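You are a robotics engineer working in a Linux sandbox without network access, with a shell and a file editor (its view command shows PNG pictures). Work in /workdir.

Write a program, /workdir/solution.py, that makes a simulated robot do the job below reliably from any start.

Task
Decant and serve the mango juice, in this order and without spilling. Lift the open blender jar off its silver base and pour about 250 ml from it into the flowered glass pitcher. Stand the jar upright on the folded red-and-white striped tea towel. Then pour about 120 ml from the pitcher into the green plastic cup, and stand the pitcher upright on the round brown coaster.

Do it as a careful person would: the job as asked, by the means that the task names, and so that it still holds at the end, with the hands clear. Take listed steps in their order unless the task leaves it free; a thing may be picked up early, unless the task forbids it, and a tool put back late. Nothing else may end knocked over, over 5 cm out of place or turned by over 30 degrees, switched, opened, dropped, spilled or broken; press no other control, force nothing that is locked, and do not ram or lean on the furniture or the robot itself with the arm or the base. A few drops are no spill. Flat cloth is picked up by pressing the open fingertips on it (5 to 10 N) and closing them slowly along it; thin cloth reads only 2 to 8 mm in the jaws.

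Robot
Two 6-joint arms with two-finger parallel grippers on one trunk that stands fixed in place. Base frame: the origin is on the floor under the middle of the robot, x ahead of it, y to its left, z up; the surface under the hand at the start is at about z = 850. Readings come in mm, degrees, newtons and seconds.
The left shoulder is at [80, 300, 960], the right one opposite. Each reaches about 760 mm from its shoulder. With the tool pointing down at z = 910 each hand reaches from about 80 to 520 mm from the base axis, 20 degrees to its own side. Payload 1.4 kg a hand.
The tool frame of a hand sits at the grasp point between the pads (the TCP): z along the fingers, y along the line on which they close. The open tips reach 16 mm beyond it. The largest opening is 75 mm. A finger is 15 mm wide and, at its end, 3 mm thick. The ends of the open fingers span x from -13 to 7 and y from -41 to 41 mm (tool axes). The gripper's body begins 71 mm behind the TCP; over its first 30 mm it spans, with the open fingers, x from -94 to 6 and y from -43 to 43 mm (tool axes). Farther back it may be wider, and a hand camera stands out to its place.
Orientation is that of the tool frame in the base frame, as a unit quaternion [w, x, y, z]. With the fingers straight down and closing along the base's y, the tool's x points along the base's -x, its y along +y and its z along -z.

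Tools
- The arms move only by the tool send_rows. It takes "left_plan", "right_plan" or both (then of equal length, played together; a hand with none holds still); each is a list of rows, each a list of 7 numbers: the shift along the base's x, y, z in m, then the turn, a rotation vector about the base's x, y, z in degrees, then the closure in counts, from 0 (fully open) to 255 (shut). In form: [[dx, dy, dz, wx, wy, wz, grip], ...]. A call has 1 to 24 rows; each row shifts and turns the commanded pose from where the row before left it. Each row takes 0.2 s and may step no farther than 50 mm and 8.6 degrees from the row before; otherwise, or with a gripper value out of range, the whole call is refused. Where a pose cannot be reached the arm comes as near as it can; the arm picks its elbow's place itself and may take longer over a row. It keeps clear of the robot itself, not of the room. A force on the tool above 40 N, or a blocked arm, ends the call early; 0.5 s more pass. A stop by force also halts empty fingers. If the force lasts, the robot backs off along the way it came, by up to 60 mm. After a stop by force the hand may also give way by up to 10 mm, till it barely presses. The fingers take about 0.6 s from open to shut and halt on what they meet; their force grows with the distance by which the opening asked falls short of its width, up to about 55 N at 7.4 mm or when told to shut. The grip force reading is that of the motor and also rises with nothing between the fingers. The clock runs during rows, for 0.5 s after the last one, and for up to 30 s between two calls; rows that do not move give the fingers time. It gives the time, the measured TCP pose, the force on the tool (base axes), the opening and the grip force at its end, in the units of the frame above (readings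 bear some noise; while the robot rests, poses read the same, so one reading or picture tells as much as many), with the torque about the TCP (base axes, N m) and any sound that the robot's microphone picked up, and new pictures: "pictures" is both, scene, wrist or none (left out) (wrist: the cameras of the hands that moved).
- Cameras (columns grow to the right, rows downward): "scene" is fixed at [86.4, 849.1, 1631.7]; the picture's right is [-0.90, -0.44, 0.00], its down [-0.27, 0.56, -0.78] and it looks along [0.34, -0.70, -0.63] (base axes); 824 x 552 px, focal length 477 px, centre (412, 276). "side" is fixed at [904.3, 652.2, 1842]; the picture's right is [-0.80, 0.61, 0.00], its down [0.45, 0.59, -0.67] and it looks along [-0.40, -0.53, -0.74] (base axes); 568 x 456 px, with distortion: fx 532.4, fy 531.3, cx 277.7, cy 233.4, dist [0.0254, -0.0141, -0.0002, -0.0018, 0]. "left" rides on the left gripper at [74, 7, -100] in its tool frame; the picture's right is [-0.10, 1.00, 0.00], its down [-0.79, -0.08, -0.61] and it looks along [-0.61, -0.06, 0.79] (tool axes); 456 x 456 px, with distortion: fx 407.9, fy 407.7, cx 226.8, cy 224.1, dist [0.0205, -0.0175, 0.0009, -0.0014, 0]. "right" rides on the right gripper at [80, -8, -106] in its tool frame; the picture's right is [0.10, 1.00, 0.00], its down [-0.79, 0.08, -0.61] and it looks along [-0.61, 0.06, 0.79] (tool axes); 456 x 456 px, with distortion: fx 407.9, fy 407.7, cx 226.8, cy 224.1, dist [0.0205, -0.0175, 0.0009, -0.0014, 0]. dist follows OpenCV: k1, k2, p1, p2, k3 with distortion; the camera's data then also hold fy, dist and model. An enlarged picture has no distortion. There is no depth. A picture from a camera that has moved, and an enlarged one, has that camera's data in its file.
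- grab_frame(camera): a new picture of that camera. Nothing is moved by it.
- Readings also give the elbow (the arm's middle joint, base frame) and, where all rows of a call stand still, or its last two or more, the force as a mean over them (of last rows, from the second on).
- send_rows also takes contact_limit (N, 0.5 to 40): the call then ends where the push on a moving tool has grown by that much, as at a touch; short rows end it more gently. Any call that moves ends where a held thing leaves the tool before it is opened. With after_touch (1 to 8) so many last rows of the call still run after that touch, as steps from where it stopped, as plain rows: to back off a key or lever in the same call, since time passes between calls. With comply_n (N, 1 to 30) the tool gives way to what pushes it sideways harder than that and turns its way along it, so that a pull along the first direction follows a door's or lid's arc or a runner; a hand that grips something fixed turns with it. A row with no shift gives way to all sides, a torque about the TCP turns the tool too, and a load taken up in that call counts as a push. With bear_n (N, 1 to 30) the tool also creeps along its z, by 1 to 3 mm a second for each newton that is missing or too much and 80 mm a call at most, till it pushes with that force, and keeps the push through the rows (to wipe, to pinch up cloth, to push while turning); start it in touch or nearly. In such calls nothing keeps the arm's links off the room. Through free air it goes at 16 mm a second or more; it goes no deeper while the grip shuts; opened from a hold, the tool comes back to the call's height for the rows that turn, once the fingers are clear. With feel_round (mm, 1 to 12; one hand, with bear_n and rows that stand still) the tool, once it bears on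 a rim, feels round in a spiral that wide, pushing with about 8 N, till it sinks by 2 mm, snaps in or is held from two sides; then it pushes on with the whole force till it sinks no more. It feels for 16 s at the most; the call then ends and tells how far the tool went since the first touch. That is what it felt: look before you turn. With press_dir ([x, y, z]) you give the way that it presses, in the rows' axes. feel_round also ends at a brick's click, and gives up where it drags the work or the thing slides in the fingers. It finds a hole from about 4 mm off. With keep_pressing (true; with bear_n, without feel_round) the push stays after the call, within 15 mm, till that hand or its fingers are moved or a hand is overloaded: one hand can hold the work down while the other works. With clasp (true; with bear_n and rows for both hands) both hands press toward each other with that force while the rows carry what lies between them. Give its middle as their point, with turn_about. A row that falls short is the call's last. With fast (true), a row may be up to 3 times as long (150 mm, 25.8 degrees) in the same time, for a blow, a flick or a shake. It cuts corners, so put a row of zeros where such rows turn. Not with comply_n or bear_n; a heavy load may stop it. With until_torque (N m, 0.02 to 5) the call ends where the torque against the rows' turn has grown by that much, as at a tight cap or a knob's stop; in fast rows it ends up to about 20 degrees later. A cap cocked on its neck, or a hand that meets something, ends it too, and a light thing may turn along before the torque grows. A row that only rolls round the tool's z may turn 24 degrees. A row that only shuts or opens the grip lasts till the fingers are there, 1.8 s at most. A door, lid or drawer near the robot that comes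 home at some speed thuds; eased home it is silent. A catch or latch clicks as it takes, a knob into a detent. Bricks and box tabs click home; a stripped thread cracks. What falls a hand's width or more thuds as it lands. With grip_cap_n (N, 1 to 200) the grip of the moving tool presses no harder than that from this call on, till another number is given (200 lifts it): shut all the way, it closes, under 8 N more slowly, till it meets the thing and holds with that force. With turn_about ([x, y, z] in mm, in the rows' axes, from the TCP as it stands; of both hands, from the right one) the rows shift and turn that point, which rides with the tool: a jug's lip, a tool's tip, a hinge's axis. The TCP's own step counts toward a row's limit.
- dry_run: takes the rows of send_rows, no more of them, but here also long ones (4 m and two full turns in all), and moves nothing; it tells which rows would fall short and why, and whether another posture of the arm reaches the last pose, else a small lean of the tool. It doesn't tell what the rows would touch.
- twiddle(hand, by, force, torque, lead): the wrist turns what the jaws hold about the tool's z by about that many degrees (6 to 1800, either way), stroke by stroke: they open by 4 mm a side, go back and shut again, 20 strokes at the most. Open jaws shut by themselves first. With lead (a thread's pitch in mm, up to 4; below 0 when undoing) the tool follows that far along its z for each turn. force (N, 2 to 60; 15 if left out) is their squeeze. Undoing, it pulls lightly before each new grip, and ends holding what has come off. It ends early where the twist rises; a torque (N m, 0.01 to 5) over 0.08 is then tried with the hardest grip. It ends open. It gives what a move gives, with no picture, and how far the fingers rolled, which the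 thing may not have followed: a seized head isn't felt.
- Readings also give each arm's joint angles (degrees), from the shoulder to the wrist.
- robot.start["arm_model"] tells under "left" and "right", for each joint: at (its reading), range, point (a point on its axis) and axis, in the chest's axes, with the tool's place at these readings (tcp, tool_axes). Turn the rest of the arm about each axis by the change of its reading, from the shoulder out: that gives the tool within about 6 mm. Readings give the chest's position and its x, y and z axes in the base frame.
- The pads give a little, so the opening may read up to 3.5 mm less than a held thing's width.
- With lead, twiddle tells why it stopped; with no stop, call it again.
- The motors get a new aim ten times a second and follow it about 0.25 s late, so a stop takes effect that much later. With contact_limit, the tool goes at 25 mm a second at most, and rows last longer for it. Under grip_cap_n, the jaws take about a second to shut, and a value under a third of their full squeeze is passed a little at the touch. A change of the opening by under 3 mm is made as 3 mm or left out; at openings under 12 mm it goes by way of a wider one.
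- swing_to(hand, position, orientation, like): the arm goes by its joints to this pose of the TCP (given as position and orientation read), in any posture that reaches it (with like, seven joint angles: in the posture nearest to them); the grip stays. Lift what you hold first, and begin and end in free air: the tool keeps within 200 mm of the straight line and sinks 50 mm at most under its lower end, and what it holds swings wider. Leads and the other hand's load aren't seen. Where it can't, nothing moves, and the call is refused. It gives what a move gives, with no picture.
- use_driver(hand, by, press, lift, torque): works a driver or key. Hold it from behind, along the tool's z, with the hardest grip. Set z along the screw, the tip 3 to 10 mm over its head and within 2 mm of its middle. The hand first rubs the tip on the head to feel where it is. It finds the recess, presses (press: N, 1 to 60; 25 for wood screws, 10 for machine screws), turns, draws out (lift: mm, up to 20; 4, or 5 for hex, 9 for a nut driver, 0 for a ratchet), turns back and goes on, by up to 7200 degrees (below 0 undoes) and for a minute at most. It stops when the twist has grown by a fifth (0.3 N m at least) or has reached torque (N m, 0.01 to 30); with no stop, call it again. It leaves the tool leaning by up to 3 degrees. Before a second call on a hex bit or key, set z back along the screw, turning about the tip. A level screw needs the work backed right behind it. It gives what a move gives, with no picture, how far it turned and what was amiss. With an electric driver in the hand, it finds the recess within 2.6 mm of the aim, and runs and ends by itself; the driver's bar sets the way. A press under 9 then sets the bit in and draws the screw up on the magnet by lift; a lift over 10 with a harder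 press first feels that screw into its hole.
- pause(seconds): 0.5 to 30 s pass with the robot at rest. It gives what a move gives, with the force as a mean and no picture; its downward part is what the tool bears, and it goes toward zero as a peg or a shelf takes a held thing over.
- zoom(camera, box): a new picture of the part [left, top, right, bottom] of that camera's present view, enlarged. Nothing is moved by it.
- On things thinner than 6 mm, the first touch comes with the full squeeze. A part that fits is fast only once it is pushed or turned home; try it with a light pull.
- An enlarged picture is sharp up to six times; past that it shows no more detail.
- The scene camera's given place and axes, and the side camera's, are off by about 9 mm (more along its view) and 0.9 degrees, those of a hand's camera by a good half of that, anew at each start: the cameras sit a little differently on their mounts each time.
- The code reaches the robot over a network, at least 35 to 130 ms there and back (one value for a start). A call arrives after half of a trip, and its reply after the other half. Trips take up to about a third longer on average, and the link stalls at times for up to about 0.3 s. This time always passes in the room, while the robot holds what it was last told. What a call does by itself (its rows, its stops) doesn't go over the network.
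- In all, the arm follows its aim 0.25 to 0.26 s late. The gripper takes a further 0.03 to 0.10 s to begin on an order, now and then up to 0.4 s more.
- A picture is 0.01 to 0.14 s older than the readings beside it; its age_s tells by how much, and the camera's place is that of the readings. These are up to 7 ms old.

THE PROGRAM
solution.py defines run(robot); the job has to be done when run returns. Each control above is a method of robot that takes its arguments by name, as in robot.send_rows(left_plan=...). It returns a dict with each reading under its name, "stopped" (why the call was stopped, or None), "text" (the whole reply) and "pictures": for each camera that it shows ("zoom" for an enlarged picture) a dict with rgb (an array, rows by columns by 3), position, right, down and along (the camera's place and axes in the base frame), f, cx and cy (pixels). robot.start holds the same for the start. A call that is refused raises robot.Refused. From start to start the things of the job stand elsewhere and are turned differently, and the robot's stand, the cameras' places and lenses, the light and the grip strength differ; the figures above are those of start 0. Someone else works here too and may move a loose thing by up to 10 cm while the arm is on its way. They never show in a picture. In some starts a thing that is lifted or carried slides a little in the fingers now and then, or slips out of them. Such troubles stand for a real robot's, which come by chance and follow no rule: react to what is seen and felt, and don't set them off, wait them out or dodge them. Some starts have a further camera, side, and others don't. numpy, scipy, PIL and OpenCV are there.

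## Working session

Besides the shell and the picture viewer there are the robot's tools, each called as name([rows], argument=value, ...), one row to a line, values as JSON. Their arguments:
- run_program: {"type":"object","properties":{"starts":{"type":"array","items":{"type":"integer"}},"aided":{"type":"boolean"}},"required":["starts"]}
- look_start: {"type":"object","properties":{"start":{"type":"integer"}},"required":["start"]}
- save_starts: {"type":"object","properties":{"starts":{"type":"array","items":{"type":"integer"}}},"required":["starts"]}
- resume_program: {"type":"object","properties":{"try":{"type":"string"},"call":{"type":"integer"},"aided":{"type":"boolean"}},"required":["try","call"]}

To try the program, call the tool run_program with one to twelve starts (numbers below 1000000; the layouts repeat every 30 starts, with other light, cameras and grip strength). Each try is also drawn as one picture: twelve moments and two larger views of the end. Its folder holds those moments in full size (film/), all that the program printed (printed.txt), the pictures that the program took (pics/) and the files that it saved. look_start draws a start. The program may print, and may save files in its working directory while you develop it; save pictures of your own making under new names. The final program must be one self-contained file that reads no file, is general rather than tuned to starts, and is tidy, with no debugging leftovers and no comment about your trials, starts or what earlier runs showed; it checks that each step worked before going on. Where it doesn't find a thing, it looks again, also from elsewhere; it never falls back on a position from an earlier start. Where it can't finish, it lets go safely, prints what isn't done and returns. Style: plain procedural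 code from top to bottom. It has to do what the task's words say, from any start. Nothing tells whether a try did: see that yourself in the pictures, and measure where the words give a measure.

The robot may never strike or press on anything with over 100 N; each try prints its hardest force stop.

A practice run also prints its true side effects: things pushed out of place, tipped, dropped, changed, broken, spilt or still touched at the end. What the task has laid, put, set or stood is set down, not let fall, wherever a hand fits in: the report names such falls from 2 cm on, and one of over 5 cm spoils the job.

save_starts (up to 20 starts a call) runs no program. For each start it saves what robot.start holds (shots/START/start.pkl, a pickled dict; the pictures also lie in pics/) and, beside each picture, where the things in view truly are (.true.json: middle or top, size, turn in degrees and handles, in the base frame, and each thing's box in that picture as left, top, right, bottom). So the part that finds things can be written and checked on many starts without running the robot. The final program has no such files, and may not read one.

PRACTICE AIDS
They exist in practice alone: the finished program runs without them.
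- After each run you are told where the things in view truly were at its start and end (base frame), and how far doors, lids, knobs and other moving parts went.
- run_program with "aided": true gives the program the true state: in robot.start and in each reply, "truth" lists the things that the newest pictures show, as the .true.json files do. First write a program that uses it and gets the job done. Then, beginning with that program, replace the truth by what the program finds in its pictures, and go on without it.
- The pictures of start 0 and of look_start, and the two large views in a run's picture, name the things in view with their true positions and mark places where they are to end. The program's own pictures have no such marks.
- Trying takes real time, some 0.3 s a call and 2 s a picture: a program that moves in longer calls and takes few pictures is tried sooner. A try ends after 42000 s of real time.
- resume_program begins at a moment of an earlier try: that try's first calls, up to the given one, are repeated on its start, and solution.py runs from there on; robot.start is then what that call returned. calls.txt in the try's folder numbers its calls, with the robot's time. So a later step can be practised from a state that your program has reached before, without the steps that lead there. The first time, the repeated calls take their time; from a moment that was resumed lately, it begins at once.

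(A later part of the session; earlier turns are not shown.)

```bash
cd /workdir && cat src/e_plan.py src/f_view.py
```

```text
# ---------------------------------------------------------------- room to move

ROOMY = 9.0         # room is counted in degrees to a joint limit, or in units of 2.5 mm of gap
TIGHT = 1.5
FIRST_LIFT = 22.0
CARRY_HEIGHT = COUNTER + 150
# From which x on unknown things may stand how high: before the survey, and after it.
UNSURVEYED = ([230, 330, 600, 680], [0, 225, 225, 390])
SURVEYED = ([510, 580], [0, 125])


def cones_of(poses):
    """The cones (x, y, z0, z1, r0, r1) that cover the given standing things."""
    rows = [[*carry(T, [[x, 0, 0]])[0, :2], T[2, 3] + z0, T[2, 3] + z1, r0, r1]
            for name, T in poses.items() for x, z0, z1, r0, r1 in BULK[name.split()[0]]]
    return np.array(rows).reshape(-1, 6)


def standing(*without):
    """The poses of all known things that no hand holds."""
    return {name: located(name) for name in S["found"]
            if name not in without and not S["parent"][name]}


def gap(points, radii, poses):
    """The least distance from balls (..., n, 3) to the given standing things."""
    least = np.full(points.shape[:-2], 500.0)
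    for x, y, z0, z1, r0, r1 in cones_of(poses):
        z = points[..., 2]
        side = np.hypot(points[..., 0] - x, points[..., 1] - y) - np.interp(z, [z0, z1], [r0, r1])
        end = np.maximum(z - z1, z0 - z)
        d = np.hypot(np.maximum(side, 0), np.maximum(end, 0)) + np.minimum(np.maximum(side, end), 0)
        least = np.minimum(least, (d - radii).min(-1))
    return least


def ball_gap(points, radii, centres, others):
    d = (points ** 2).sum(-1)[..., None] + (centres ** 2).sum(-1) - 2 * points @ centres.T
    return ((np.sqrt(np.maximum(d, 0)) - others).min(-1) - radii).min(-1)


def moving_balls(hand, q, name=None, grasp=None):
    """Balls round an arm in the postures q, and round what it holds."""
    centres, radii = arm_balls(hand, q)
    if name is None:
        return centres, radii
    points = carry(tool_at(hand, q) @ inv(grasp), skin(name))
    return np.concatenate([centres, points], -2), np.r_[radii, np.full(points.shape[-2], 3.0)]


def holding(hand):
    """What a hand holds and the tool's pose in that thing's frame, or two times None."""
    name = S[hand]["holds"]
    return (name, inv(S["pose"][name])) if name else (None, None)


def room(hand, q, poses, name=None, grasp=None, load=NO_LOAD, avoid=None):
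    """The room of an arm in the postures q among standing things and the balls to avoid."""
    centres, radii = moving_balls(hand, q, name, grasp)
    arm = len(arm_balls(hand, np.zeros(6))[1])
    clear = np.minimum(gap(centres, radii, poses), (centres[..., :arm, 2] - radii[:arm]).min(-1) - COUNTER)
    if avoid is not None:
        clear = np.minimum(clear, ball_gap(centres, radii, *avoid) - 10)
    return np.minimum(joint_room(hand, q, load), clear / 2.5)


def headroom(hand, q):
    """The room of an arm over the height up to which things may stand that are not known."""
    centres, radii = arm_balls(hand, q)
    reach, heights = S["clutter"]
    return (centres[..., 2] - radii - COUNTER - np.interp(centres[..., 0] + radii, reach, heights)).min(-1) / 2.5


def other_arm(hand):
    other = OTHER[hand]
    return moving_balls(other, S[other]["aim"], *holding(other))


def shortfall(free, enough):
    """How much room each path lacks at its worst; near its ends it needs no more than it has there."""
    t = np.linspace(0, 1, free.shape[1])
    wanted = np.minimum(enough, np.minimum(free[0, 0] + 20 * t, free[0, -1] + 20 * (1 - t)))
    return np.maximum(wanted - free, 0).max(-1)


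def way_off_blender(hand):
    """Postures that raise the held jar over the blender's collar and draw it toward the arm."""
    rise = max(top_of("blender")[2] + 6 - foot_height("jar"), 0) * UP
    inward = 60 * unit((ARM_ROOT * [1, HANDS[hand], 1] - place(located(hand))) * [1, 1, 0])
    corners = np.array([0 * UP, rise, rise + 0.2 * inward + 6 * UP, rise + inward + 24 * UP])
    return joints_for(hand, shift(*along(corners)[0].T) @ aimed(hand))


def route(hand, goal):
    """Postures that lead round all obstacles to the posture goal; a held vessel stays upright."""
    name, grasp = holding(hand)
    first = way_off_blender(hand) if name == "jar" and on_blender() else S[hand]["aim"][None]
    start, rng = first[-1], S["random"]
    tall, flat = standing(*FLAT), {thing: T for thing, T in standing().items() if thing in FLAT}
    t = np.linspace(0, 1, 37)
    bumps = np.stack([np.interp(t, [0, 1 / 3, 2 / 3], [0, 1, 0]), np.interp(t, [1 / 3, 2 / 3, 1], [0, 1, 0])], -1)
    for width, count in ((0, 1), (0.5, 60), (1, 150), (1.8, 300)):
        detours = bumps @ (rng.normal(size=(count, 2, 6)) * 0.6 + rng.normal(size=(count, 1, 6))) * width
        if name:
            A, B = tool_at(hand, np.stack([start, goal])) @ inv(grasp)
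            vessel = nudge(A, t[:, None] * between(A, B) + detours * [50, 50, 40, 0, 0, 12])
            q = joints_for(hand, vessel @ grasp)
        else:
            q = start + t[:, None] * (goal - start) + detours * [16, 18, 18, 20, 16, 10]
        lack = np.max([shortfall(room(hand, q, tall, name, grasp, S[hand]["load"], other_arm(hand)), ROOMY),
                       shortfall(gap(*moving_balls(hand, q, name, grasp), flat) / 2.5, ROOMY / 2),
                       shortfall(headroom(hand, q), 0)], 0)
        if name:
            lowest = min(A[2, 3], B[2, 3], CARRY_HEIGHT) - 5
            lack = np.maximum(lack, (lowest - vessel[..., 2, 3].min(-1)) / 2.5)
        best = np.argmin(size(np.diff(q, axis=1)).sum(-1) + 100 * lack)
        if lack[best] < 1 + 2 * width:
            return np.vstack([first[:-1], q[best]])
    raise GiveUp(f"no free way for the {hand} arm")


# ---------------------------------------------------------------- choosing grasps and poses

YAWS = np.arange(-180, 180, 7.5)


def by_rim(grasp):
    return grasp[2, 3] > 190


def way_in(grasp):
    """Tool poses that lead to a grasp: from behind a handle, or from above the rim."""
    share = np.linspace(1, 0, 5)
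    if by_rim(grasp):
        return shift(z=45 * share) @ grasp
    back = -62 * unit(grasp[:3, 2] * [1, 1, 0])
    return shift(back[0] * share, back[1] * share, 14 * share) @ grasp


def way_out(grasp):
    """The way back from a grasp; the fingers dip, which lifts the camera off the counter."""
    dip = max(np.degrees(np.arcsin(grasp[2, 2])) + 8, 0)
    return way_in(grasp)[::-1] @ turn("y", np.linspace(0, dip, 5))


def pick_room(hand, name, poses, grasp, around, lift):
    """The room for taking a vessel that stands at any of the poses."""
    free = room(hand, joints_for(hand, poses[..., None, :, :] @ way_in(grasp)[::2]), around).min(-1)
    raised = shift(z=np.array([0, lift])) @ poses[..., None, :, :] @ grasp
    loaded = joint_room(hand, joints_for(hand, raised), load_of(name, grasp)).min(-1)
    return np.minimum(free, loaded)


def eased(held, planned, share):
    """A grasp that makes up for a share of a slide by letting the vessel lean on its foot's edge."""
    lean = between(held, planned)[3:5]
    return nudge(np.eye(4), np.multiply.outer(share, np.r_[0, 0, size(lean), lean, 0])) @ held


def pour_tools(name, mouth, yaw, tilts, held, planned):
    """The tool's poses for pouring; the nearer upright, the more the vessel may lean."""
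    return pouring(name, mouth, yaw, tilts) @ eased(held, planned, np.clip(1 - tilts / 55, 0, 1))


def pour_room(hand, name, grasp, planned, mouth, around):
    """For each of YAWS, the room for tilting a vessel over a mouth."""
    tilts = np.array([0, 25, 50, 65, 75, 85, POUR_PATH[name][-1, 0]])
    q = joints_for(hand, pour_tools(name, mouth, YAWS[:, None], tilts, grasp, planned))
    free = joint_room(hand, q).min(-1)
    near = free > 0
    free[near] = room(hand, q[near], around, name, grasp, load_of(name, grasp, 30)).min(-1)
    return free


def stand_room(hand, name, grasp, spot, around, yaws=YAWS):
    """For each of the yaws, the room for standing a vessel on a spot and drawing the hand off."""
    down = upright(spot, yaws)
    q = joints_for(hand, shift(z=np.array([0, 60, CARRY_HEIGHT - spot[2]])) @ down[:, None] @ grasp)
    free = room(hand, q, around, name, grasp).min(-1)
    free = np.minimum(free, joint_room(hand, q, load_of(name, grasp)).min(-1) + 10)
    return np.minimum(free, room(hand, joints_for(hand, down @ way_out(grasp)[-1]), around)) + 1


def best_yaw(free, near, yaws=YAWS):
    """The yaw with enough room that is the least turn away from the yaw near."""
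    turned = np.abs((yaws - near + 180) % 360 - 180)
    k = np.argmax(np.minimum(free, 2 * ROOMY) - turned / 30)
    if free[k] < -2:
        raise GiveUp("the place is out of reach or too crowded")
    return yaws[k]


def on_blender():
    return size(place(located("jar") - located("blender"))[:2]) < 50


def lift_of(name):
    return FIRST_LIFT if name == "jar" and on_blender() else CARRY_HEIGHT - COUNTER


def around_later(name):
    """The things that will stand round a vessel when its turn comes."""
    around = standing(name, *FLAT)
    if name == "pitcher" and on_blender():
        around["jar"] = upright(top_of("towel"), 90)
    return around


def serving_options(name, into, onto):
    """Each (hand, grasp, room for the pour and for standing the vessel down afterwards)."""
    around, options = around_later(name), []
    for hand in HANDS:
        for grasp in handle_grasps(name):
            free = stand_room(hand, name, grasp, top_of(onto), around).max()
            if free > 0 and into:
                free = min(free, pour_room(hand, name, grasp, grasp, top_of(into), around).max())
            options.append((hand, grasp, free))
    return options


def grasp_rooms(name, poses, options, ignore=()):
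    """The room of each option (first axis) for a vessel that stands at each of the poses."""
    around = {k: T for k, T in around_later(name).items() if k not in ignore}
    return np.array([np.minimum(free, pick_room(hand, name, poses, grasp, around, lift_of(name)))
                     if free > 0 else np.full(poses.shape[:-2], free - 50.0)
                     for hand, grasp, free in options])


def liking(options):
    """Better is a nearly level grasp that turns the spout toward the other hand's camera."""
    return np.array([-4 * abs(grasp[2, 2] + 0.1) - 3 * (grasp[1, 2] * HANDS[hand] > 0)
                     for hand, grasp, _ in options])


def choose_grasp(name, options, ignore=()):
    """The hand and the handle grasp with the most room, and that room."""
    free = grasp_rooms(name, located(name), options, ignore)
    k = np.argmax(np.minimum(free, 1.6 * ROOMY) + liking(options))
    return options[k][0], options[k][1], free[k]


def choose_shift(options, keep_clear):
    """How to move the pitcher by its rim: its handle within easy reach, clear of some balls."""
    now = located("pitcher")
    dx, dy, dyaw = grid([0, -40, -80, -120], [-60, 0, 60], np.arange(-105, 106, 15))
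    moves = np.stack([dx, dy, 0 * dx, 0 * dx, 0 * dx, dyaw], -1)
    ways = nudge(now, moves[:, None] * np.linspace(0, 1, 6)[:, None])
    around = standing("pitcher")
    clear = gap(carry(ways, skin("pitcher")), 0.0, around)
    clear = np.minimum(clear[:, -1], clear[:, 1:].min(-1) + 10) / 2.5
    on_counter = ways[:, -1, 0, 3] > min(place(located(k))[0] for k in ("cup", "coaster")) + 40
    gain = (np.minimum(grasp_rooms("pitcher", ways[:, -1], options), ROOMY) + liking(options)[:, None]).max(0)
    if keep_clear is not None:
        beside = gap(carry(inv(ways[:, -1]), keep_clear[0]), keep_clear[1], {"pitcher": np.eye(4)})
        gain = np.minimum(gain, beside / 2.5)
    gain = np.where(on_counter | (dx == 0), gain, -99) - np.hypot(dx, dy) / 80 - np.abs(dyaw) / 60
    best = (-np.inf,)
    for hand in HANDS:
        for grasp in rim_grasps():
            start = pick_room(hand, "pitcher", now, grasp, around, 20)
            if start < TIGHT:
                continue
            q = joints_for(hand, shift(z=15) @ ways @ grasp)
            free = room(hand, q, around, load=load_of("pitcher", grasp)).min(-1)
            free = np.minimum(np.minimum(free, start), clear)
            score = gain + 2 * np.minimum(free - 0.7 * ROOMY, 0) - 12 * grasp[2, 2]
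            score[free < TIGHT] = -np.inf
            if score.max() > best[0]:
                best = (score.max(), hand, grasp, ways[np.argmax(score), -1])
    if len(best) == 1:
        raise GiveUp("the pitcher is out of reach")
    return best[1:]


def swept(hand, tools, name=None, grasp=None):
    """The balls that an arm passes through in the given tool poses."""
    centres, radii = moving_balls(hand, joints_for(hand, tools), name, grasp)
    return centres.reshape(-1, 3), np.tile(radii, len(tools))


# ---------------------------------------------------------------- pictures and viewpoints

# The inner and the outer edge of a finger as its camera sees them, y counted outward from the pad.
FINGER_EDGES = (np.array([(-1.8, 0.3, 17.7), (-15.5, 0.1, 3), (-33.8, 1.2, -18.1), (-52, 2.4, -38)]),
                np.array([(6.1, 2, 19.8), (6.2, 7.2, -10.7), (7.4, 24.2, -54.9)]))
PALM = np.array([[8, -70, -62], [8, 70, -62], [8, 70, -95], [8, -70, -95]])


def finger_edges(side, width):
    return [(edge + [0, width / 2, 0]) * [1, side, 1] for edge in FINGER_EDGES]


def project(view, points):
    """Pixels of points given in the camera's frame."""
    return points[..., :2] / np.maximum(points[..., 2:], 1) * view["f"] + [view["cx"], view["cy"]]


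def own_fingers(view, hand, width):
    """A mask of where a hand hides the view of its own camera."""
    mask = np.zeros(view["size"][::-1], np.uint8)
    parts = [PALM]
    for side in (1, -1):
        inner, outer = finger_edges(side, width)
        parts.append(np.vstack([inner, inner[-1] - [30, 0, 36], outer[-1] - [0, 0, 25], outer[::-1]]))
    for part in parts:
        cv2.fillPoly(mask, [project(view, carry(inv(S["pose"][hand + " camera"]), part)).astype(np.int32)], 1)
    return mask


def screen_of(name, T):
    z, radii = np.array(SCREEN[name], float).T
    return carry(T, z[:, None] * UP), radii


def blockers(*without):
    """Balls round the arms and the things that may hide something from a camera."""
    arms = [arm_balls(hand, posture(hand)) for hand in HANDS if hand not in without]
    things = [screen_of(name, located(name)) for name in S["found"] if name in SCREEN and name not in without]
    return together((np.zeros((0, 3)), []), *arms, *things)


def hidden(eye, points, balls):
    """Which points (n, 3) lie behind a ball as seen from each eye (..., 3)."""
    rays, offsets = points - eye[..., None, :], balls[0] - eye[..., None, :]
    along = unit(rays) @ np.swapaxes(offsets, -1, -2)
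    aside = (offsets ** 2).sum(-1)[..., None, :] - along ** 2
    return ((aside < balls[1] ** 2) & (along > 0) & (along < size(rays)[..., None] - balls[1] / 2)).any(-1)


def in_sight(camera, poses, points, balls):
    """Which points a camera would see from each of the poses."""
    lens = S["lens"][camera]
    local = carry(inv(poses), points)
    pixels = project(lens, local).astype(int)
    seen = (local[..., 2] > 50) & (pixels > 12).all(-1) & (pixels < lens["size"] - 12).all(-1)
    if camera in HANDS:
        pixels = np.clip(pixels, 0, lens["size"] - 1)
        seen &= own_fingers(lens, camera, 75)[pixels[..., 1], pixels[..., 0]] == 0
    return seen & ~hidden(place(poses), points, balls)


def viewpoints(hand, points, elevation, distance, balls, avoid):
    """The best few tool poses from which a hand's camera sees the points past the balls."""
    rng, root = S["random"], ARM_ROOT * [1, HANDS[hand], 1]
    trials = rng.uniform([0, -520, -40, -125, -20, -18], [600, 520, 560, 125, 12, 18], (24000, 6))
    for step in (30, 15, 8):
        eyes = root + trials[:, :3]
        ray = points.mean(0) - eyes
        rise = np.degrees(np.arcsin(-unit(ray)[:, 2]))
        cameras = (upright(eyes, np.degrees(np.arctan2(ray[:, 1], ray[:, 0]))) @ turn("y", 90 + rise)
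                   @ turn("z", 90 + trials[:, 3]) @ turn("x", trials[:, 4]) @ turn("y", trials[:, 5]))
        tools = cameras @ inv(S["pose"][hand + " camera"])
        q = joints_for(hand, tools)
        score = -abs(rise - elevation) / 40 - 0.8 * np.log(size(ray) / distance) ** 2
        score -= size(q - S[hand]["aim"]) / 1500 + size(trials[:, 4:] + [6, 0]) / 150
        wrist = carry(tools, WRIST_IN_TOOL[None])[:, 0] - root
        free = (joint_room(hand, q) > 5) & (headroom(hand, q) > 0) & (size(wrist[:, :2]) > 130) & (wrist[:, 0] > 0)
        keep = np.zeros(0, int)
        for part in np.array_split(np.flatnonzero(free)[np.argsort(-score[free])], 1 + free.sum() // 75):
            if len(keep) < 500:
                keep = np.r_[keep, part[room(hand, q[part], standing(), avoid=(avoid[0], avoid[1] + 20)) > 5]]
        keep = keep[np.argsort(-score[keep] - 2.5 * in_sight(hand, cameras[keep], points, balls).mean(-1))][:40]
        kept = trials[keep]
        trials = np.repeat(kept, 30, 0) + rng.normal(size=(30 * len(kept), 6)) * step * [1, 1, 1, 0.6, 0.15, 0.15]
        trials = np.vstack([kept, trials])
    return tools[keep[::7]]


def snap(camera, points=None, margin=30.0):
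    """A picture from a camera, enlarged round the given points; None if they are out of view."""
    lens = S["lens"][camera]
    low, high = np.zeros(2), lens["size"]
    if points is not None:
        local = carry(inv(located(camera + " camera")), points)
        pixels = project(lens, local)
        pad = margin * lens["f"] / max(local[:, 2].mean(), 50)
        low, high = np.clip([pixels.min(0) - pad, pixels.max(0) + pad], 0, lens["size"])
        if (high - low).min() < 25:
            return None
    reply = S["robot"].zoom(camera=camera, box=[int(v) for v in (*low, *high)])
    view = reply["pictures"]["zoom"]
    return dict(view, camera=camera, size=np.array(view["rgb"].shape[1::-1]), read=S["read"],
                widths={hand: S[hand]["width"] for hand in HANDS})


def outline_of(*names):
    return np.concatenate([carry(located(name), skin(name)) for name in names])


def fixed_cameras():
    return [camera for camera in S["lens"] if camera not in HANDS]


def pictures(cameras, *names, margin=100.0):
    """Pictures of the things from those of the cameras that have some of them in sight."""
    points = outline_of(*names)
    views = [snap(camera, points, margin) for camera in cameras
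             if in_sight(camera, located(camera + " camera"), points, blockers(camera, *names)).mean() > 0.04]
    return [view for view in views if view]
```

```bash
cd /workdir && cat src/g_see.py src/g_tell.py
```

```text
# ---------------------------------------------------------------- the outlines of the things

# The outer profile (radius, z) of each round thing.
PROFILE = {
    "jar": [(50.6, 6), (50.5, 36), (51.4, 48), (55.8, 78), (59.8, 167), (62.8, 225)],
    "pitcher": [(69, 16), (69.7, 26), (67.6, 40), (56.7, 92), (47.1, 137), (42.7, 167), (43.7, 187), (48.6, 205)],
    "cup": [(27.7, 0), (36.5, 98)],
    "glass": [(33, 3), (34, 123)],
}
# Circles (radius, z, radius of the rounding, side from which the far half shows or 0 for both).
CIRCLES = {
    "jar": [(62.5, 232, 0, 0), (49.6, 35.5, 0, -1), (49.7, 0, 0, -1)],
    "pitcher": [(57.2, 11.2, 11.2, -1), (45.2, 140.7, 0, 0), (50.2, 213.6, 2.2, 0), (50.2, 213.6, -2.2, 0)],
    "cup": [(35.9, 100, 0, 1), (28.2, 0, 0, -1)],
    "glass": [(34, 125, 0, 0), (33, 0, 0, 0)],
    "coaster": [(50, 6, 0, 0)],
}
SPOUT = {"jar": (5, 0.87), "pitcher": (8.7, 0.73)}
# Handles: the middle line (x, z), and the section's half thickness, half width and corner radius.
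HANDLE = {
    "jar": [(x, z, thick, 10.6, 2.3) for x, z, thick in [
        (58, 72.7, 5.5), (80, 73.6, 5.5), (91.3, 79, 6.2), (99.2, 90, 6.8), (104.1, 117, 6.6), (106.5, 157, 6.6),
        (107.2, 192, 6.6), (106, 207.7, 6.6), (98.8, 217.6, 6.7), (86.6, 224, 6.6), (68, 224.7, 5.3)]],
    "pitcher": [(x, z, r, r, r) for x, z, r in [
        (85.8, 86, 6), (88.5, 118, 6.9), (90.2, 152, 8), (88.3, 171, 8.8), (82.3, 183, 9.1), (70, 189, 9.4), (48, 189, 10)]],
}
TOWEL = np.array([(78, 78, 9), (-78, 78, 9), (-78, -78, 9), (78, -78, 9), (78, 78, 9)])
STEP = 4.0          # between the points of an outline


def along(corners, axes=3):
    """Evenly spaced points on a broken line and its direction; further columns are interpolated."""
    corners = np.asarray(corners, float)
    way = np.r_[0, np.cumsum(size(np.diff(corners[:, :axes], axis=0)))]
    at = np.linspace(0, way[-1], int(way[-1] / STEP) + 2)
    points = np.stack([np.interp(at, way, c) for c in corners.T], -1)
    return (points[1:] + points[:-1]) / 2, unit(np.diff(points[:, :axes], axis=0))


def circle(r, z, spout):
    """Points and directions round a thing; near the top they take in the spout."""
    points = ring(r, z, int(2 * np.pi * r / STEP))
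    if spout and z > 200:
        out, begin = spout
        points[:, 0] -= out * np.clip((-points[:, 0] / r - begin) / (1 - begin), 0, 1) ** 2
    return points, unit(np.roll(points, -1, 0) - np.roll(points, 1, 0))


def outline(name, eye):
    """The edges of a thing as seen from eyes (..., 3) in its frame: points, directions, visible."""
    eye, parts, (name, *body_only) = eye[..., None, :], [], name.split()
    far, bearing = size(eye[..., :2]), np.arctan2(eye[..., 1], eye[..., 0])
    if name in PROFILE:
        (r, z), (dr, dz) = (a.T for a in along(PROFILE[name]))
        cosine = (r + (eye[..., 2] - z) * dr / dz) / far
        for side in (1, -1):
            a = bearing + side * np.arccos(np.clip(cosine, -1, 1))
            out = np.stack([np.cos(a), np.sin(a), 0 * a], -1)
            parts.append((out * r[:, None] + z[:, None] * UP, out * dr[:, None] + dz[:, None] * UP, abs(cosine) < 0.9))
    for r, z, rounding, open_side in CIRCLES.get(name, []):
        points, ahead = (a[::2] if abs(rounding) > 1 and z > 200 else a for a in circle(r, z, None if body_only else SPOUT.get(name)))
        near = (unit(points[:, :2]) * unit(eye[..., :2] - points[:, :2])).sum(-1) > 0.1
        seen = near | (open_side * (eye[..., 2] - z) >= 0) & (rounding < 5)
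        parts.append((points + rounding * unit(np.cross(ahead, eye - points)), ahead, seen))
    if name in HANDLE and not body_only:
        line, ahead = along(np.insert(HANDLE[name], 1, 0, 1))
        points, (thick, wide, corner) = line[:, :3], line.T[3:, :, None]
        across, aside = ahead[:, ::-1] * [1, 0, -1], unit(np.cross(ahead, points - eye))
        reach = (corner * aside + (thick - corner) * np.tanh(8 * (aside * across).sum(-1))[..., None] * across
                 + (wide - corner) * np.tanh(8 * aside[..., 1:2]) * [0, 1, 0])
        ray = unit(eye - points)
        flat = unit(ray[..., :2])
        behind = (abs(points[:, 0] * flat[..., 1]) < 45) & (flat[..., 0] < 0) & (name == "pitcher")
        seen = (abs((ray * ahead).sum(-1)) < 0.93) & ~behind
        parts += [(points + side * reach, ahead, seen) for side in (1, -1)]
    if name == "towel":
        parts.append((*along(TOWEL), True))
    if name == "fingers":
        parts += [(*along(edge), True) for side in (1, -1) for edge in finger_edges(side, 75)]
    return joined(parts, eye.shape[:-2])


def joined(parts, lead):
    return [np.concatenate([np.broadcast_to(part[k], lead + part[0].shape[-2:][:2 - k // 2]) for part in parts], len(lead))
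            for k in range(3)]


def drawn(view, name, T):
    """The outline for poses T in the camera's frame: points, pixels, angles of the normals, visible."""
    points, ahead, seen = outline(name, place(inv(T)))
    pixels, onward = (project(view, carry(T, points + k * ahead)) for k in (0, 0.5))
    points = carry(T, points)
    step = onward - pixels
    seen = seen & (points[..., 2] > 30) & (pixels > 2).all(-1) & (pixels < view["size"] - 2).all(-1)
    seen &= size(step) * points[..., 2] > 0.15 * view["f"]
    return points, pixels, np.arctan2(step[..., 0], -step[..., 1]), seen


# ---------------------------------------------------------------- edges and colours in a picture

BINS = 12           # directions of edges
SHIFT = 12          # cells by which each trial outline is slid about
SLIDES = np.stack(grid(*[np.arange(-SHIFT, SHIFT + 1)] * 2)[::-1], -1)
# Hue and its range, least and most saturation, least brightness, and the gaps to close.
COLOUR = {
    "jar": (35, 10, 0.35, 1, 0.4, 2),
    "cup": (126, 22, 0.25, 1, 0.08, 2),
    "coaster": (31, 9, 0.27, 0.65, 0.35, 3),
    "towel": (2, 14, 0.4, 1, 0.1, 11),
}


def edge_keys(pixels, angles, weight):
    return np.concatenate([pixels, weight * np.stack([np.cos(2 * angles), np.sin(2 * angles)], -1)], -1)


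def find_edges(image):
    """Pixels and normal angles of a picture's edges, down to the faint ones of glass."""
    image = np.atleast_3d(cv2.GaussianBlur(image.astype(np.float32), (0, 0), 1.3))
    gx, gy = np.atleast_3d(cv2.Sobel(image, -1, 1, 0), cv2.Sobel(image, -1, 0, 1))
    xx, yy, xy = (gx * gx).sum(-1), (gy * gy).sum(-1), (gx * gy).sum(-1)
    angle, strength = 0.5 * np.arctan2(2 * xy, xx - yy), np.sqrt(np.hypot(xx - yy, 2 * xy))
    y, x = np.indices(angle.shape, np.float32)
    c, s = np.cos(angle), np.sin(angle)
    ahead, back, *beside = (cv2.remap(strength, x + k * c, y + k * s, cv2.INTER_LINEAR) for k in (1, -1, 3, -3))
    grain = max(np.percentile(strength[::3, ::3], 25), 1.5)
    keep = (strength > ahead) & (strength >= back) & (strength - 0.7 * np.minimum(*beside) > 2.6 * grain)
    _, label, stats, _ = cv2.connectedComponentsWithStats(keep.astype(np.uint8))
    keep &= stats[label, cv2.CC_STAT_AREA] >= 9
    peak = (ahead - back)[keep] / (2 * (2 * strength - ahead - back)[keep])
    return np.stack([x[keep] + peak * c[keep], y[keep] + peak * s[keep]], -1) + 0.5, angle[keep]


def white_of(rgb):
    """The colour that a camera gives to the white counter and walls."""
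    pixels = rgb[::3, ::3].reshape(-1, 3).astype(float)
    pixels = pixels[(pixels.min(1) > 0.72 * pixels.max(1)) & (pixels.max(1) < 250)]
    return np.median(pixels[pixels.sum(1) >= np.median(pixels.sum(1))], 0)


def disc(radius):
    return cv2.getStructuringElement(cv2.MORPH_ELLIPSE, (2 * max(int(radius), 1) + 1,) * 2)


def coloured(view, name, scale):
    """A mask of the patches of a thing's colour, for scale pixels to a millimetre."""
    hue, hue_range, palest, deepest, darkest, gaps = COLOUR[name]
    balanced = (view["rgb"] / S["lens"][view["camera"]]["white"]).astype(np.float32)
    h, s, v = cv2.split(cv2.cvtColor(cv2.GaussianBlur(balanced, (0, 0), 1.2), cv2.COLOR_RGB2HSV))
    mask = (abs((h - hue + 180) % 360 - 180) < hue_range) & (s > palest) & (s < deepest) & (v > darkest)
    mask = cv2.morphologyEx(mask.astype(np.uint8), cv2.MORPH_CLOSE, disc(gaps * scale))
    return cv2.morphologyEx(mask, cv2.MORPH_OPEN, disc(4 * scale))


def covered_in(view, name, depth):
    """A mask of where the arms and the opaque things hide a thing at this depth."""
    camera = view["camera"]
    covered = np.zeros(view["size"][::-1], np.uint8)
    if name != "fingers":
        centres, radii = blockers(camera, name)
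        centres = carry(inv(located(camera + " camera")), centres)
        for centre, radius in zip(centres, 0.9 * radii):
            if 10 < centre[2] < depth + 20 and size(centre[:2]) < 2.5 * centre[2]:
                cv2.circle(covered, project(view, centre).astype(int).tolist(), int(radius * view["f"] / centre[2]), 1, -1)
        if camera in HANDS:
            covered |= cv2.dilate(own_fingers(view, camera, view["widths"][camera]), disc(view["f"] / 100))
    return covered > 0


def prepared(view, name, depth):
    """A view with the edges that serve to fit a thing at this depth."""
    covered = covered_in(view, name, depth)
    if name in ("towel", "coaster"):
        pixels, angles = find_edges(255 * coloured(view, name, view["f"] / depth))
    else:
        pixels, angles = view["all edges"] = view.get("all edges") or find_edges(view["rgb"])
    free = ~covered[tuple(pixels.astype(int).T[::-1])]
    return dict(view, covered=covered, edges=(pixels[free], angles[free]))


def evidence(view, cell):
    """Maps, with cells of so many pixels, of how much an edge of each direction stands out."""
    pixels, angles = view["edges"]
    w, h = (view["size"] / cell).astype(int) + 1
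    hits = np.zeros((h, w, BINS), np.float32)
    x, y = (pixels / cell).astype(int).T
    for side in (-0.6, 0, 0.6):
        hits[y, x, np.round(angles * BINS / np.pi + side).astype(int) % BINS] = 1
    near, around = cv2.GaussianBlur(hits, (0, 0), 1.0), cv2.blur(hits, (21, 21))
    maps = np.log(0.35 + 0.65 * near / (around + 0.015))
    maps[cv2.resize(view["covered"].astype(np.uint8), (w, h), interpolation=cv2.INTER_NEAREST) > 0] = 0
    return np.ascontiguousarray(np.moveaxis(maps, -1, 0))


def cells_of(pixels, angles, cell):
    x, y = (pixels / cell).astype(int).T
    return np.round(angles * BINS / np.pi).astype(int) % BINS, y, x


# ---------------------------------------------------------------- fitting an outline to a picture

TRUST = 0.2         # neighbouring points of an outline tell much the same


def slopes(view, T, points, angles):
    """How many pixels each point moves along its normal as the pose T is nudged."""
    normal = np.stack([np.cos(angles), np.sin(angles)], -1)
    g = np.c_[normal, -(normal * points[:, :2]).sum(-1) / points[:, 2]] * view["f"] / points[:, 2:]
    return np.c_[g, np.radians(np.cross(points - place(T), g))]


def slid(view, name, poses, cell):
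    """For the outline at each pose, its support at each of the SLIDES."""
    maps = np.pad(evidence(view, cell), ((0, 0), (SHIFT, SHIFT), (SHIFT, SHIFT)))
    windows = np.lib.stride_tricks.sliding_window_view(maps, (2 * SHIFT + 1,) * 2, (1, 2))
    scores = []
    for pixels, angles, seen in zip(*drawn(view, name, poses)[1:]):
        scores.append(windows[cells_of(pixels[seen][::2], angles[seen][::2], cell)].sum(0).ravel())
    return 2 * TRUST * np.array(scores)


def search(view, name, T, cov, scale):
    """The likeliest few nudges of T: outlines drawn at random from cov, each slid over the edges."""
    points, _, angles, seen = drawn(view, name, T)
    if seen.sum() > 30:
        points, angles = points[seen], angles[seen]
    cell, root = max(2.0 * scale, 1.5), np.linalg.cholesky(cov)
    B = slopes(view, T, np.stack([points.mean(0)] * 2), np.array([0, np.pi / 2])) @ root / cell
    back = np.linalg.pinv(B).T
    bending = slopes(view, T, points, angles) @ root @ (np.eye(6) - B.T @ back) / cell / np.sqrt(len(points))
    trials = np.maximum(np.r_[np.linalg.svd(bending, compute_uv=False) * 1.5, np.linalg.svd(B, compute_uv=False) / 5], 1)
    draws = S["random"].normal(size=(int(min(16 * trials.prod(), 700)), 6)) * 1.1
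    draws[0] = 0
    drift = draws @ B.T
    draws -= (drift * np.minimum(1, 0.6 * SHIFT / np.maximum(size(drift), 1e-6))[:, None]) @ back
    scores = slid(view, name, nudge(T, draws @ root.T), cell)
    scores -= 0.5 * ((draws[:, None] + SLIDES @ back) ** 2).sum(-1)
    found = ((draws + SLIDES[scores.argmax(1)] @ back) @ root.T)[np.argsort(-scores.max(1))]
    marks = project(view, carry(nudge(T, found) @ inv(T), points[::10]))
    best, apart = [], np.ones(len(found), bool)
    while len(best) < 4 and apart.any():
        best.append(np.argmax(apart))
        apart &= size(marks - marks[best[-1]]).mean(-1) > 2 * cell
    return found[best]


def refine(view, name, T, cov, scale, d, tree):
    """Pull the outline of the pose nudge(T, d) onto the edges."""
    for reach in scale * np.array([4, 3, 3, 2, 2, 1.5, 1.2, 1]):
        points, pixels, angles, seen = drawn(view, name, nudge(T, d))
        seen[seen] = ~view["covered"][tuple(pixels[seen].astype(int).T[::-1])]
        points, pixels, angles = points[seen], pixels[seen], angles[seen]
        distance, nearest = tree.query(edge_keys(pixels, angles, 5 * scale))
        off = ((view["edges"][0][nearest] - pixels) * np.stack([np.cos(angles), np.sin(angles)], -1)).sum(-1)
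        weight = np.exp(-0.25 * (distance / (reach + scale)) ** 2 - 0.15 * (off / reach) ** 2)
        weight *= np.sqrt(TRUST) / max(reach / 2, scale)
        J = slopes(view, nudge(T, d), points, angles) * weight[:, None]
        rhs = off * weight + J @ d
        d = np.linalg.solve(J.T @ J + inv(cov), J.T @ rhs)
    return dict(d=d, J=J, rhs=rhs, pixels=pixels, angles=angles)


def match(view, name, T, cov):
    """The best fit round the pose T in the camera's frame: its score, nudge d and equations J d = rhs."""
    points, _, _, seen = drawn(view, name, T)
    scale = view["f"] / np.median(points[seen, 2] if seen.any() else np.maximum(points[:, 2], 200))
    fits = [dict(score=0.0, share=0.0, points=0)]
    if len(view["edges"][1]) > 20:
        fine = max(scale, 1.0)
        tree, maps = cKDTree(edge_keys(*view["edges"], 5 * fine)), evidence(view, fine)
        fits = [refine(view, name, T, cov, fine, d, tree) for d in search(view, name, T, cov, scale)]
        for fit in fits:
            support = maps[cells_of(fit["pixels"], fit["angles"], fine)]
            fit.update(score=TRUST * support.sum() - 0.5 * fit["d"] @ inv(cov) @ fit["d"],
                       share=(support > 0).sum() / max(len(support), 20), points=len(support))
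    return max(fits, key=lambda fit: fit["score"])


# ---------------------------------------------------------------- finding and following the things

SEEN, SURE = 4.0, 10.0      # scores of a fit near the expected place, and of one away from it
MODEL_ERROR = spread(0.7, 0.35)
SLIDE = ([12, 3, 12], [4, 9, 4])        # how far a vessel may shift and turn in the jaws, in the tool's axes
# Farther, it swings about the jaws' closing line and about the handle; the doubt round each such pose.
SWINGS = np.array([(-26, 0), (-13, 0), (0, 0), (13, 0), (26, 0), (14, 14), (22, 21), (28, 38), (36, 55), (38, 72)])
SWING = ([10, 4, 10], [9, 6, 5])
WORKTOP = np.array([[280, -800], [860, 700]])       # where things are looked for


def fit_to(view, name, shape, more=0.0):
    """Fit a shape where a thing is believed to be, with more doubt about that."""
    T, H = seen_from(view["camera"] + " camera", name)
    middle = carry(T, [[0, 0, HEIGHT.get(shape.split()[0], 0) / 2]])[0]
    cov = H @ S["cov"] @ H.T + H[:, block(name)] @ (more * np.ones((6, 6))) @ H[:, block(name)].T + MODEL_ERROR
    if middle[2] < 50 or (not np.any(more) and drawn(view, shape, T)[3].sum() < 15):
        return dict(score=0.0, share=0.0, points=0)
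    return dict(match(prepared(view, shape.split()[0], middle[2]), shape, T, cov), H=H)


def take_fit(fit):
    """Update what is known by a fit if that is good enough; gives its score, else 0."""
    if fit["score"] < SEEN or fit["points"] < 15:
        return 0.0
    Q, R = np.linalg.qr(fit["J"])
    correct(R @ fit["H"], Q.T @ fit["rhs"], np.eye(6) + R @ MODEL_ERROR @ R.T)
    return fit["score"]


def check_fingers(hand):
    """Learn from its open fingers how a hand's camera sits on its mount."""
    fit = fit_to(snap(hand), hand, "fingers")
    if fit["share"] > 0.6:
        take_fit(fit)


def on_plane(view, pixels, z):
    """Where the rays through the pixels meet the height z."""
    C = located(view["camera"] + " camera")
    rays = np.c_[(pixels - [view["cx"], view["cy"]]) / view["f"], np.ones(len(pixels))] @ C[:3, :3].T
    return place(C) + rays * (z - C[2, 3]) / np.minimum(rays[:, 2:], -0.01)


def leads(view, name, area, foot):
    """Places in the area where a picture suggests a thing, by its colour or else by its outline."""
    C = located(view["camera"] + " camera")
    spots = np.stack(grid(*[np.arange(low, high, 30.0) for low, high in area.T], [foot]), -1)
    middle = HEIGHT[name] * (0.23 if name == "jar" else 0.5)
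    local = carry(inv(C), spots + middle * UP)
    pixels = project(view, local)
    keep = (local[:, 2] > 150) & (pixels > 0).all(-1) & (pixels < view["size"]).all(-1)
    if not keep.any():
        return []
    depth = np.median(local[keep, 2])
    scale = view["f"] / depth
    if name in COLOUR:
        _, _, stats, centres = cv2.connectedComponentsWithStats(coloured(view, name, scale))
        areas = stats[1:, cv2.CC_STAT_AREA] / scale ** 2
        pixels = centres[1:][np.argsort(-areas)[:np.count_nonzero(areas > 900)]]
    else:
        cell = max(2.5 * scale, 1.5)
        scores = slid(prepared(view, name, depth), name + " body", inv(C) @ upright(spots[keep], 0), cell)
        order = np.argsort(-scores.max(1))[:np.count_nonzero(scores.max(1) > 3)]
        pixels = (pixels[keep] + cell * SLIDES[scores.argmax(1)])[order]
    places = []
    for point in on_plane(view, pixels, foot + middle) - middle * UP:
        inside = (point[:2] > area[0]).all() and (point[:2] < area[1]).all()
        if inside and all(size(point - other) > 40 for other in places):
            places.append(point)
    return places[:6 if name != "pitcher" else 2]


def through(views):
    """Go through earlier pictures, each with the arms as they were then."""
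    now = S["read"]
    for view in views:
        S["read"] = view["read"]
        yield view
    S["read"] = now


def candidates(name, views, area, foot):
    """Each (score, place) at which the pictures show a thing of this kind, the best first."""
    sightings, groups = [], []
    for view in through(views):
        for point in leads(view, name, area, foot):
            believe("trial", upright(point, 0), standing_spread(15, 25 if name == "towel" else 1))
            fit = fit_to(view, "trial", name + " body")
            if fit["score"] > SEEN:
                dx = S["cov"] @ fit["H"].T @ np.linalg.solve(fit["H"] @ S["cov"] @ fit["H"].T + MODEL_ERROR, fit["d"])
                sightings.append((fit["score"], *place(located("trial", dx))))
    sightings = np.array(sorted(sightings, reverse=True)).reshape(-1, 4)
    while len(sightings):
        near = size(sightings[:, 1:] - sightings[0, 1:]) < 50
        scores = sightings[near, 0]
        groups.append((scores.max() + 0.5 * (scores - SEEN).sum(), np.average(sightings[near, 1:], 0, scores)))
        sightings = sightings[~near]
    return sorted(groups, key=lambda group: -group[0])


def pin(name, point, views):
    """Take a thing to stand near a point, and refine that by the pictures."""
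    believe(name, upright(point, 0), standing_spread(18, 25 if name == "towel" else 1))
    S["found"] += [] if name in S["found"] else [name]
    for view in through(views):
        take_fit(fit_to(view, name, name.split()[0] + " body"))


def find_handle(name, views, expected=None):
    """Turn a standing vessel to where the pictures show its handle; tells whether that is clear."""
    yaws = np.arange(0, 360, 3.0)
    votes = np.zeros(len(yaws))
    if expected is not None:
        votes += 4 * np.cos(np.radians(yaws + yaw_of(located(name)) - expected))
    for view in through(views):
        T = seen_from(view["camera"] + " camera", name)[0]
        if drawn(view, name, T)[3].sum() > 100:
            depth = carry(T, [100 * UP])[0, 2]
            scores = slid(prepared(view, name, depth), name, T @ turn("z", yaws), max(1.5 * view["f"] / depth, 1.2))
            votes += scores[:, size(SLIDES) < 1.5].max(1)
    best = yaws[np.argmax(votes)]
    S["pose"][name] = S["pose"][name] @ turn("z", best)
    doubt(name, standing_spread(1, 6))
    for view in through(views):
        take_fit(fit_to(view, name, name))
    return votes.max() - votes[abs((yaws - best + 180) % 360 - 180) > 25].max() > SURE


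def find_again(name, views):
    """Look for a standing thing round the place where it was; tells whether it is there."""
    before = located(name)
    found = candidates(name, views, place(before)[:2] + np.array([[-150], [150]]), before[2, 3])
    if not found or found[0][0] < 1.4 * SURE:
        return False
    pin(name, found[0][1], views)
    if name in HANDLE:
        find_handle(name, views, yaw_of(before))
    return True


def find_in_jaws(name, views, least):
    """Look for a held vessel that has swung far round in the jaws; tells whether it scores the least there."""
    grasp, (tipped, turned) = S[S["parent"][name]]["grasp"], SWINGS.T
    poses = (shift(8 + 0.1 * turned, 0, 0.3 * turned) @ turn("y", tipped)
             @ turn("x", turned * np.sign(grasp[1, 2])) @ inv(grasp))
    before, scores = S["pose"][name], []
    for pose in poses:
        S["pose"][name] = pose
        scores.append([fit_to(view, name, name, grip_spread(name, *SWING))["score"] for view in views])
    totals = np.maximum(scores, 0).sum(-1)
    S["pose"][name] = poses[np.argmax(totals)] if totals.max() > least else before
    if totals.max() > least:
        doubt(name, grip_spread(name, *SWING))
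        for k in np.argsort(scores[np.argmax(totals)])[::-1]:
            take_fit(fit_to(views[k], name, name))
    return totals.max() > least


def recognised(name, views):
    """Follow a thing in the pictures, also if it has slid in the jaws or has been moved."""
    held, scores = S["parent"][name], []
    for view in views:
        fit = fit_to(view, name, name)
        if fit["share"] < 0.8 or fit["score"] < SURE:
            more = grip_spread(name, *SLIDE) if held else standing_spread(50, 20)
            other = fit_to(view, name, name, more)
            if held and other["score"] > max(fit["score"] + 3, SEEN if view["camera"] == held else SURE):
                doubt(name, more)
                fit = other
            elif not held and other["score"] > max(fit["score"] + 6, SURE) and find_again(name, views):
                return True
        scores.append(max(fit["score"], -SURE) if held else fit["score"])
        take_fit(fit)
    if held:
        return sum(scores) > SURE or find_in_jaws(name, views, max(sum(scores), 0) + SURE) or sum(scores) > SEEN
    return max(scores) > SEEN or find_again(name, views)


def look(cameras, *names):
    """Take a picture of the things with each camera; gives those of them that were seen."""
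    views = pictures(cameras, *names)
    return [name for name in names if views and recognised(name, views)]


# ---------------------------------------------------------------- measuring the juice

# For each vessel: the colour channel that red is held against, and a clear step of that tint.
TINT = {"jar": (2, 0.2), "pitcher": (2, 0.04), "cup": (1, 0.2)}
# Circles (radius, z): the cup is seen into through its mouth, the pitcher under its refracting neck.
WINDOW = {"cup": (34, 100), "pitcher": (48, 139)}
LEVEL_ERROR = {"jar": 1.2, "pitcher": 0.8, "cup": 1.2}
CLEAR = 0.3


def level_in(view, name):
    """The height of the juice's edge on a vessel's far wall, how clear it is, and the lowest height in view."""
    T = seen_from(view["camera"] + " camera", name)[0]
    eye, up = place(inv(T)), unit(located(name)[2, :3])
    levels = np.arange(INSIDE[name][0][1], 0.8 * HEIGHT[name], 0.25)[:, None]
    a = np.arctan2(-eye[1], -eye[0]) + np.radians(np.linspace(-55, 55, 45))
    out, z = np.stack([np.cos(a), np.sin(a), 0 * a], -1), levels + 0 * a
    for _ in range(2):
        z = levels - inner_radius(name, np.maximum(z, levels[0])) * (out @ up) / up[2]
    wall = out * inner_radius(name, np.maximum(z, levels[0]))[..., None] + z[..., None] * UP
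    pixels = (project(view, carry(T, wall)) - 0.5).astype(np.float32)
    rgb = cv2.GaussianBlur(view["rgb"].astype(np.float32), (0, 0), 1) / S["lens"][view["camera"]]["white"]
    other, step = TINT[name]
    tint = (rgb[..., 0] - rgb[..., other]) / (rgb[..., 0] + rgb[..., other] + 0.05)
    tint[covered_in(view, name, size(eye))] = np.nan
    tint = cv2.remap(tint.astype(np.float32), pixels, None, cv2.INTER_LINEAR, borderValue=np.nan)
    if name in WINDOW:
        r, top = WINDOW[name]
        crossing = wall + (eye - wall) * (top - wall[..., 2:]) / np.maximum(eye[2] - wall[..., 2:], 1)
        tint[((size(crossing[..., :2]) < r) & (eye[2] > top)) != (name == "cup")] = np.nan
    drop = cv2.filter2D(tint, -1, np.r_[np.ones(8), 0, -np.ones(8)][:, None] / 8)
    count = np.isfinite(drop).sum(1)
    clear = np.nansum(np.tanh(drop / step), 1) / np.maximum(count, 16)
    clear[count < 8] = 0
    k = np.argmax(clear)
    near = slice(max(k - 8, 0), k + 9)
    weight = np.maximum(clear[near] - 0.6 * clear[k], 1e-9)
    return np.average(levels[near, 0], weights=weight), clear[k], levels[np.argmax(np.r_[count[:-1], 12] >= 12), 0]


def juice_in(name, views):
    """The juice in a vessel, as (volume, error) from each picture that shows its level."""
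    found = []
    for view in through(views):
        ray = unit(place(located(view["camera"] + " camera") - located(name)))
        level, clear, lowest = level_in(view, name)
        if clear > CLEAR and level > lowest + 1:
            error = (LEVEL_ERROR[name] / np.sqrt(1 - ray[2] ** 2)) / min(2 * clear, 1)
            found.append((volume_under(name, level), volume_under(name, level + error) - volume_under(name, level)))
    return found
```

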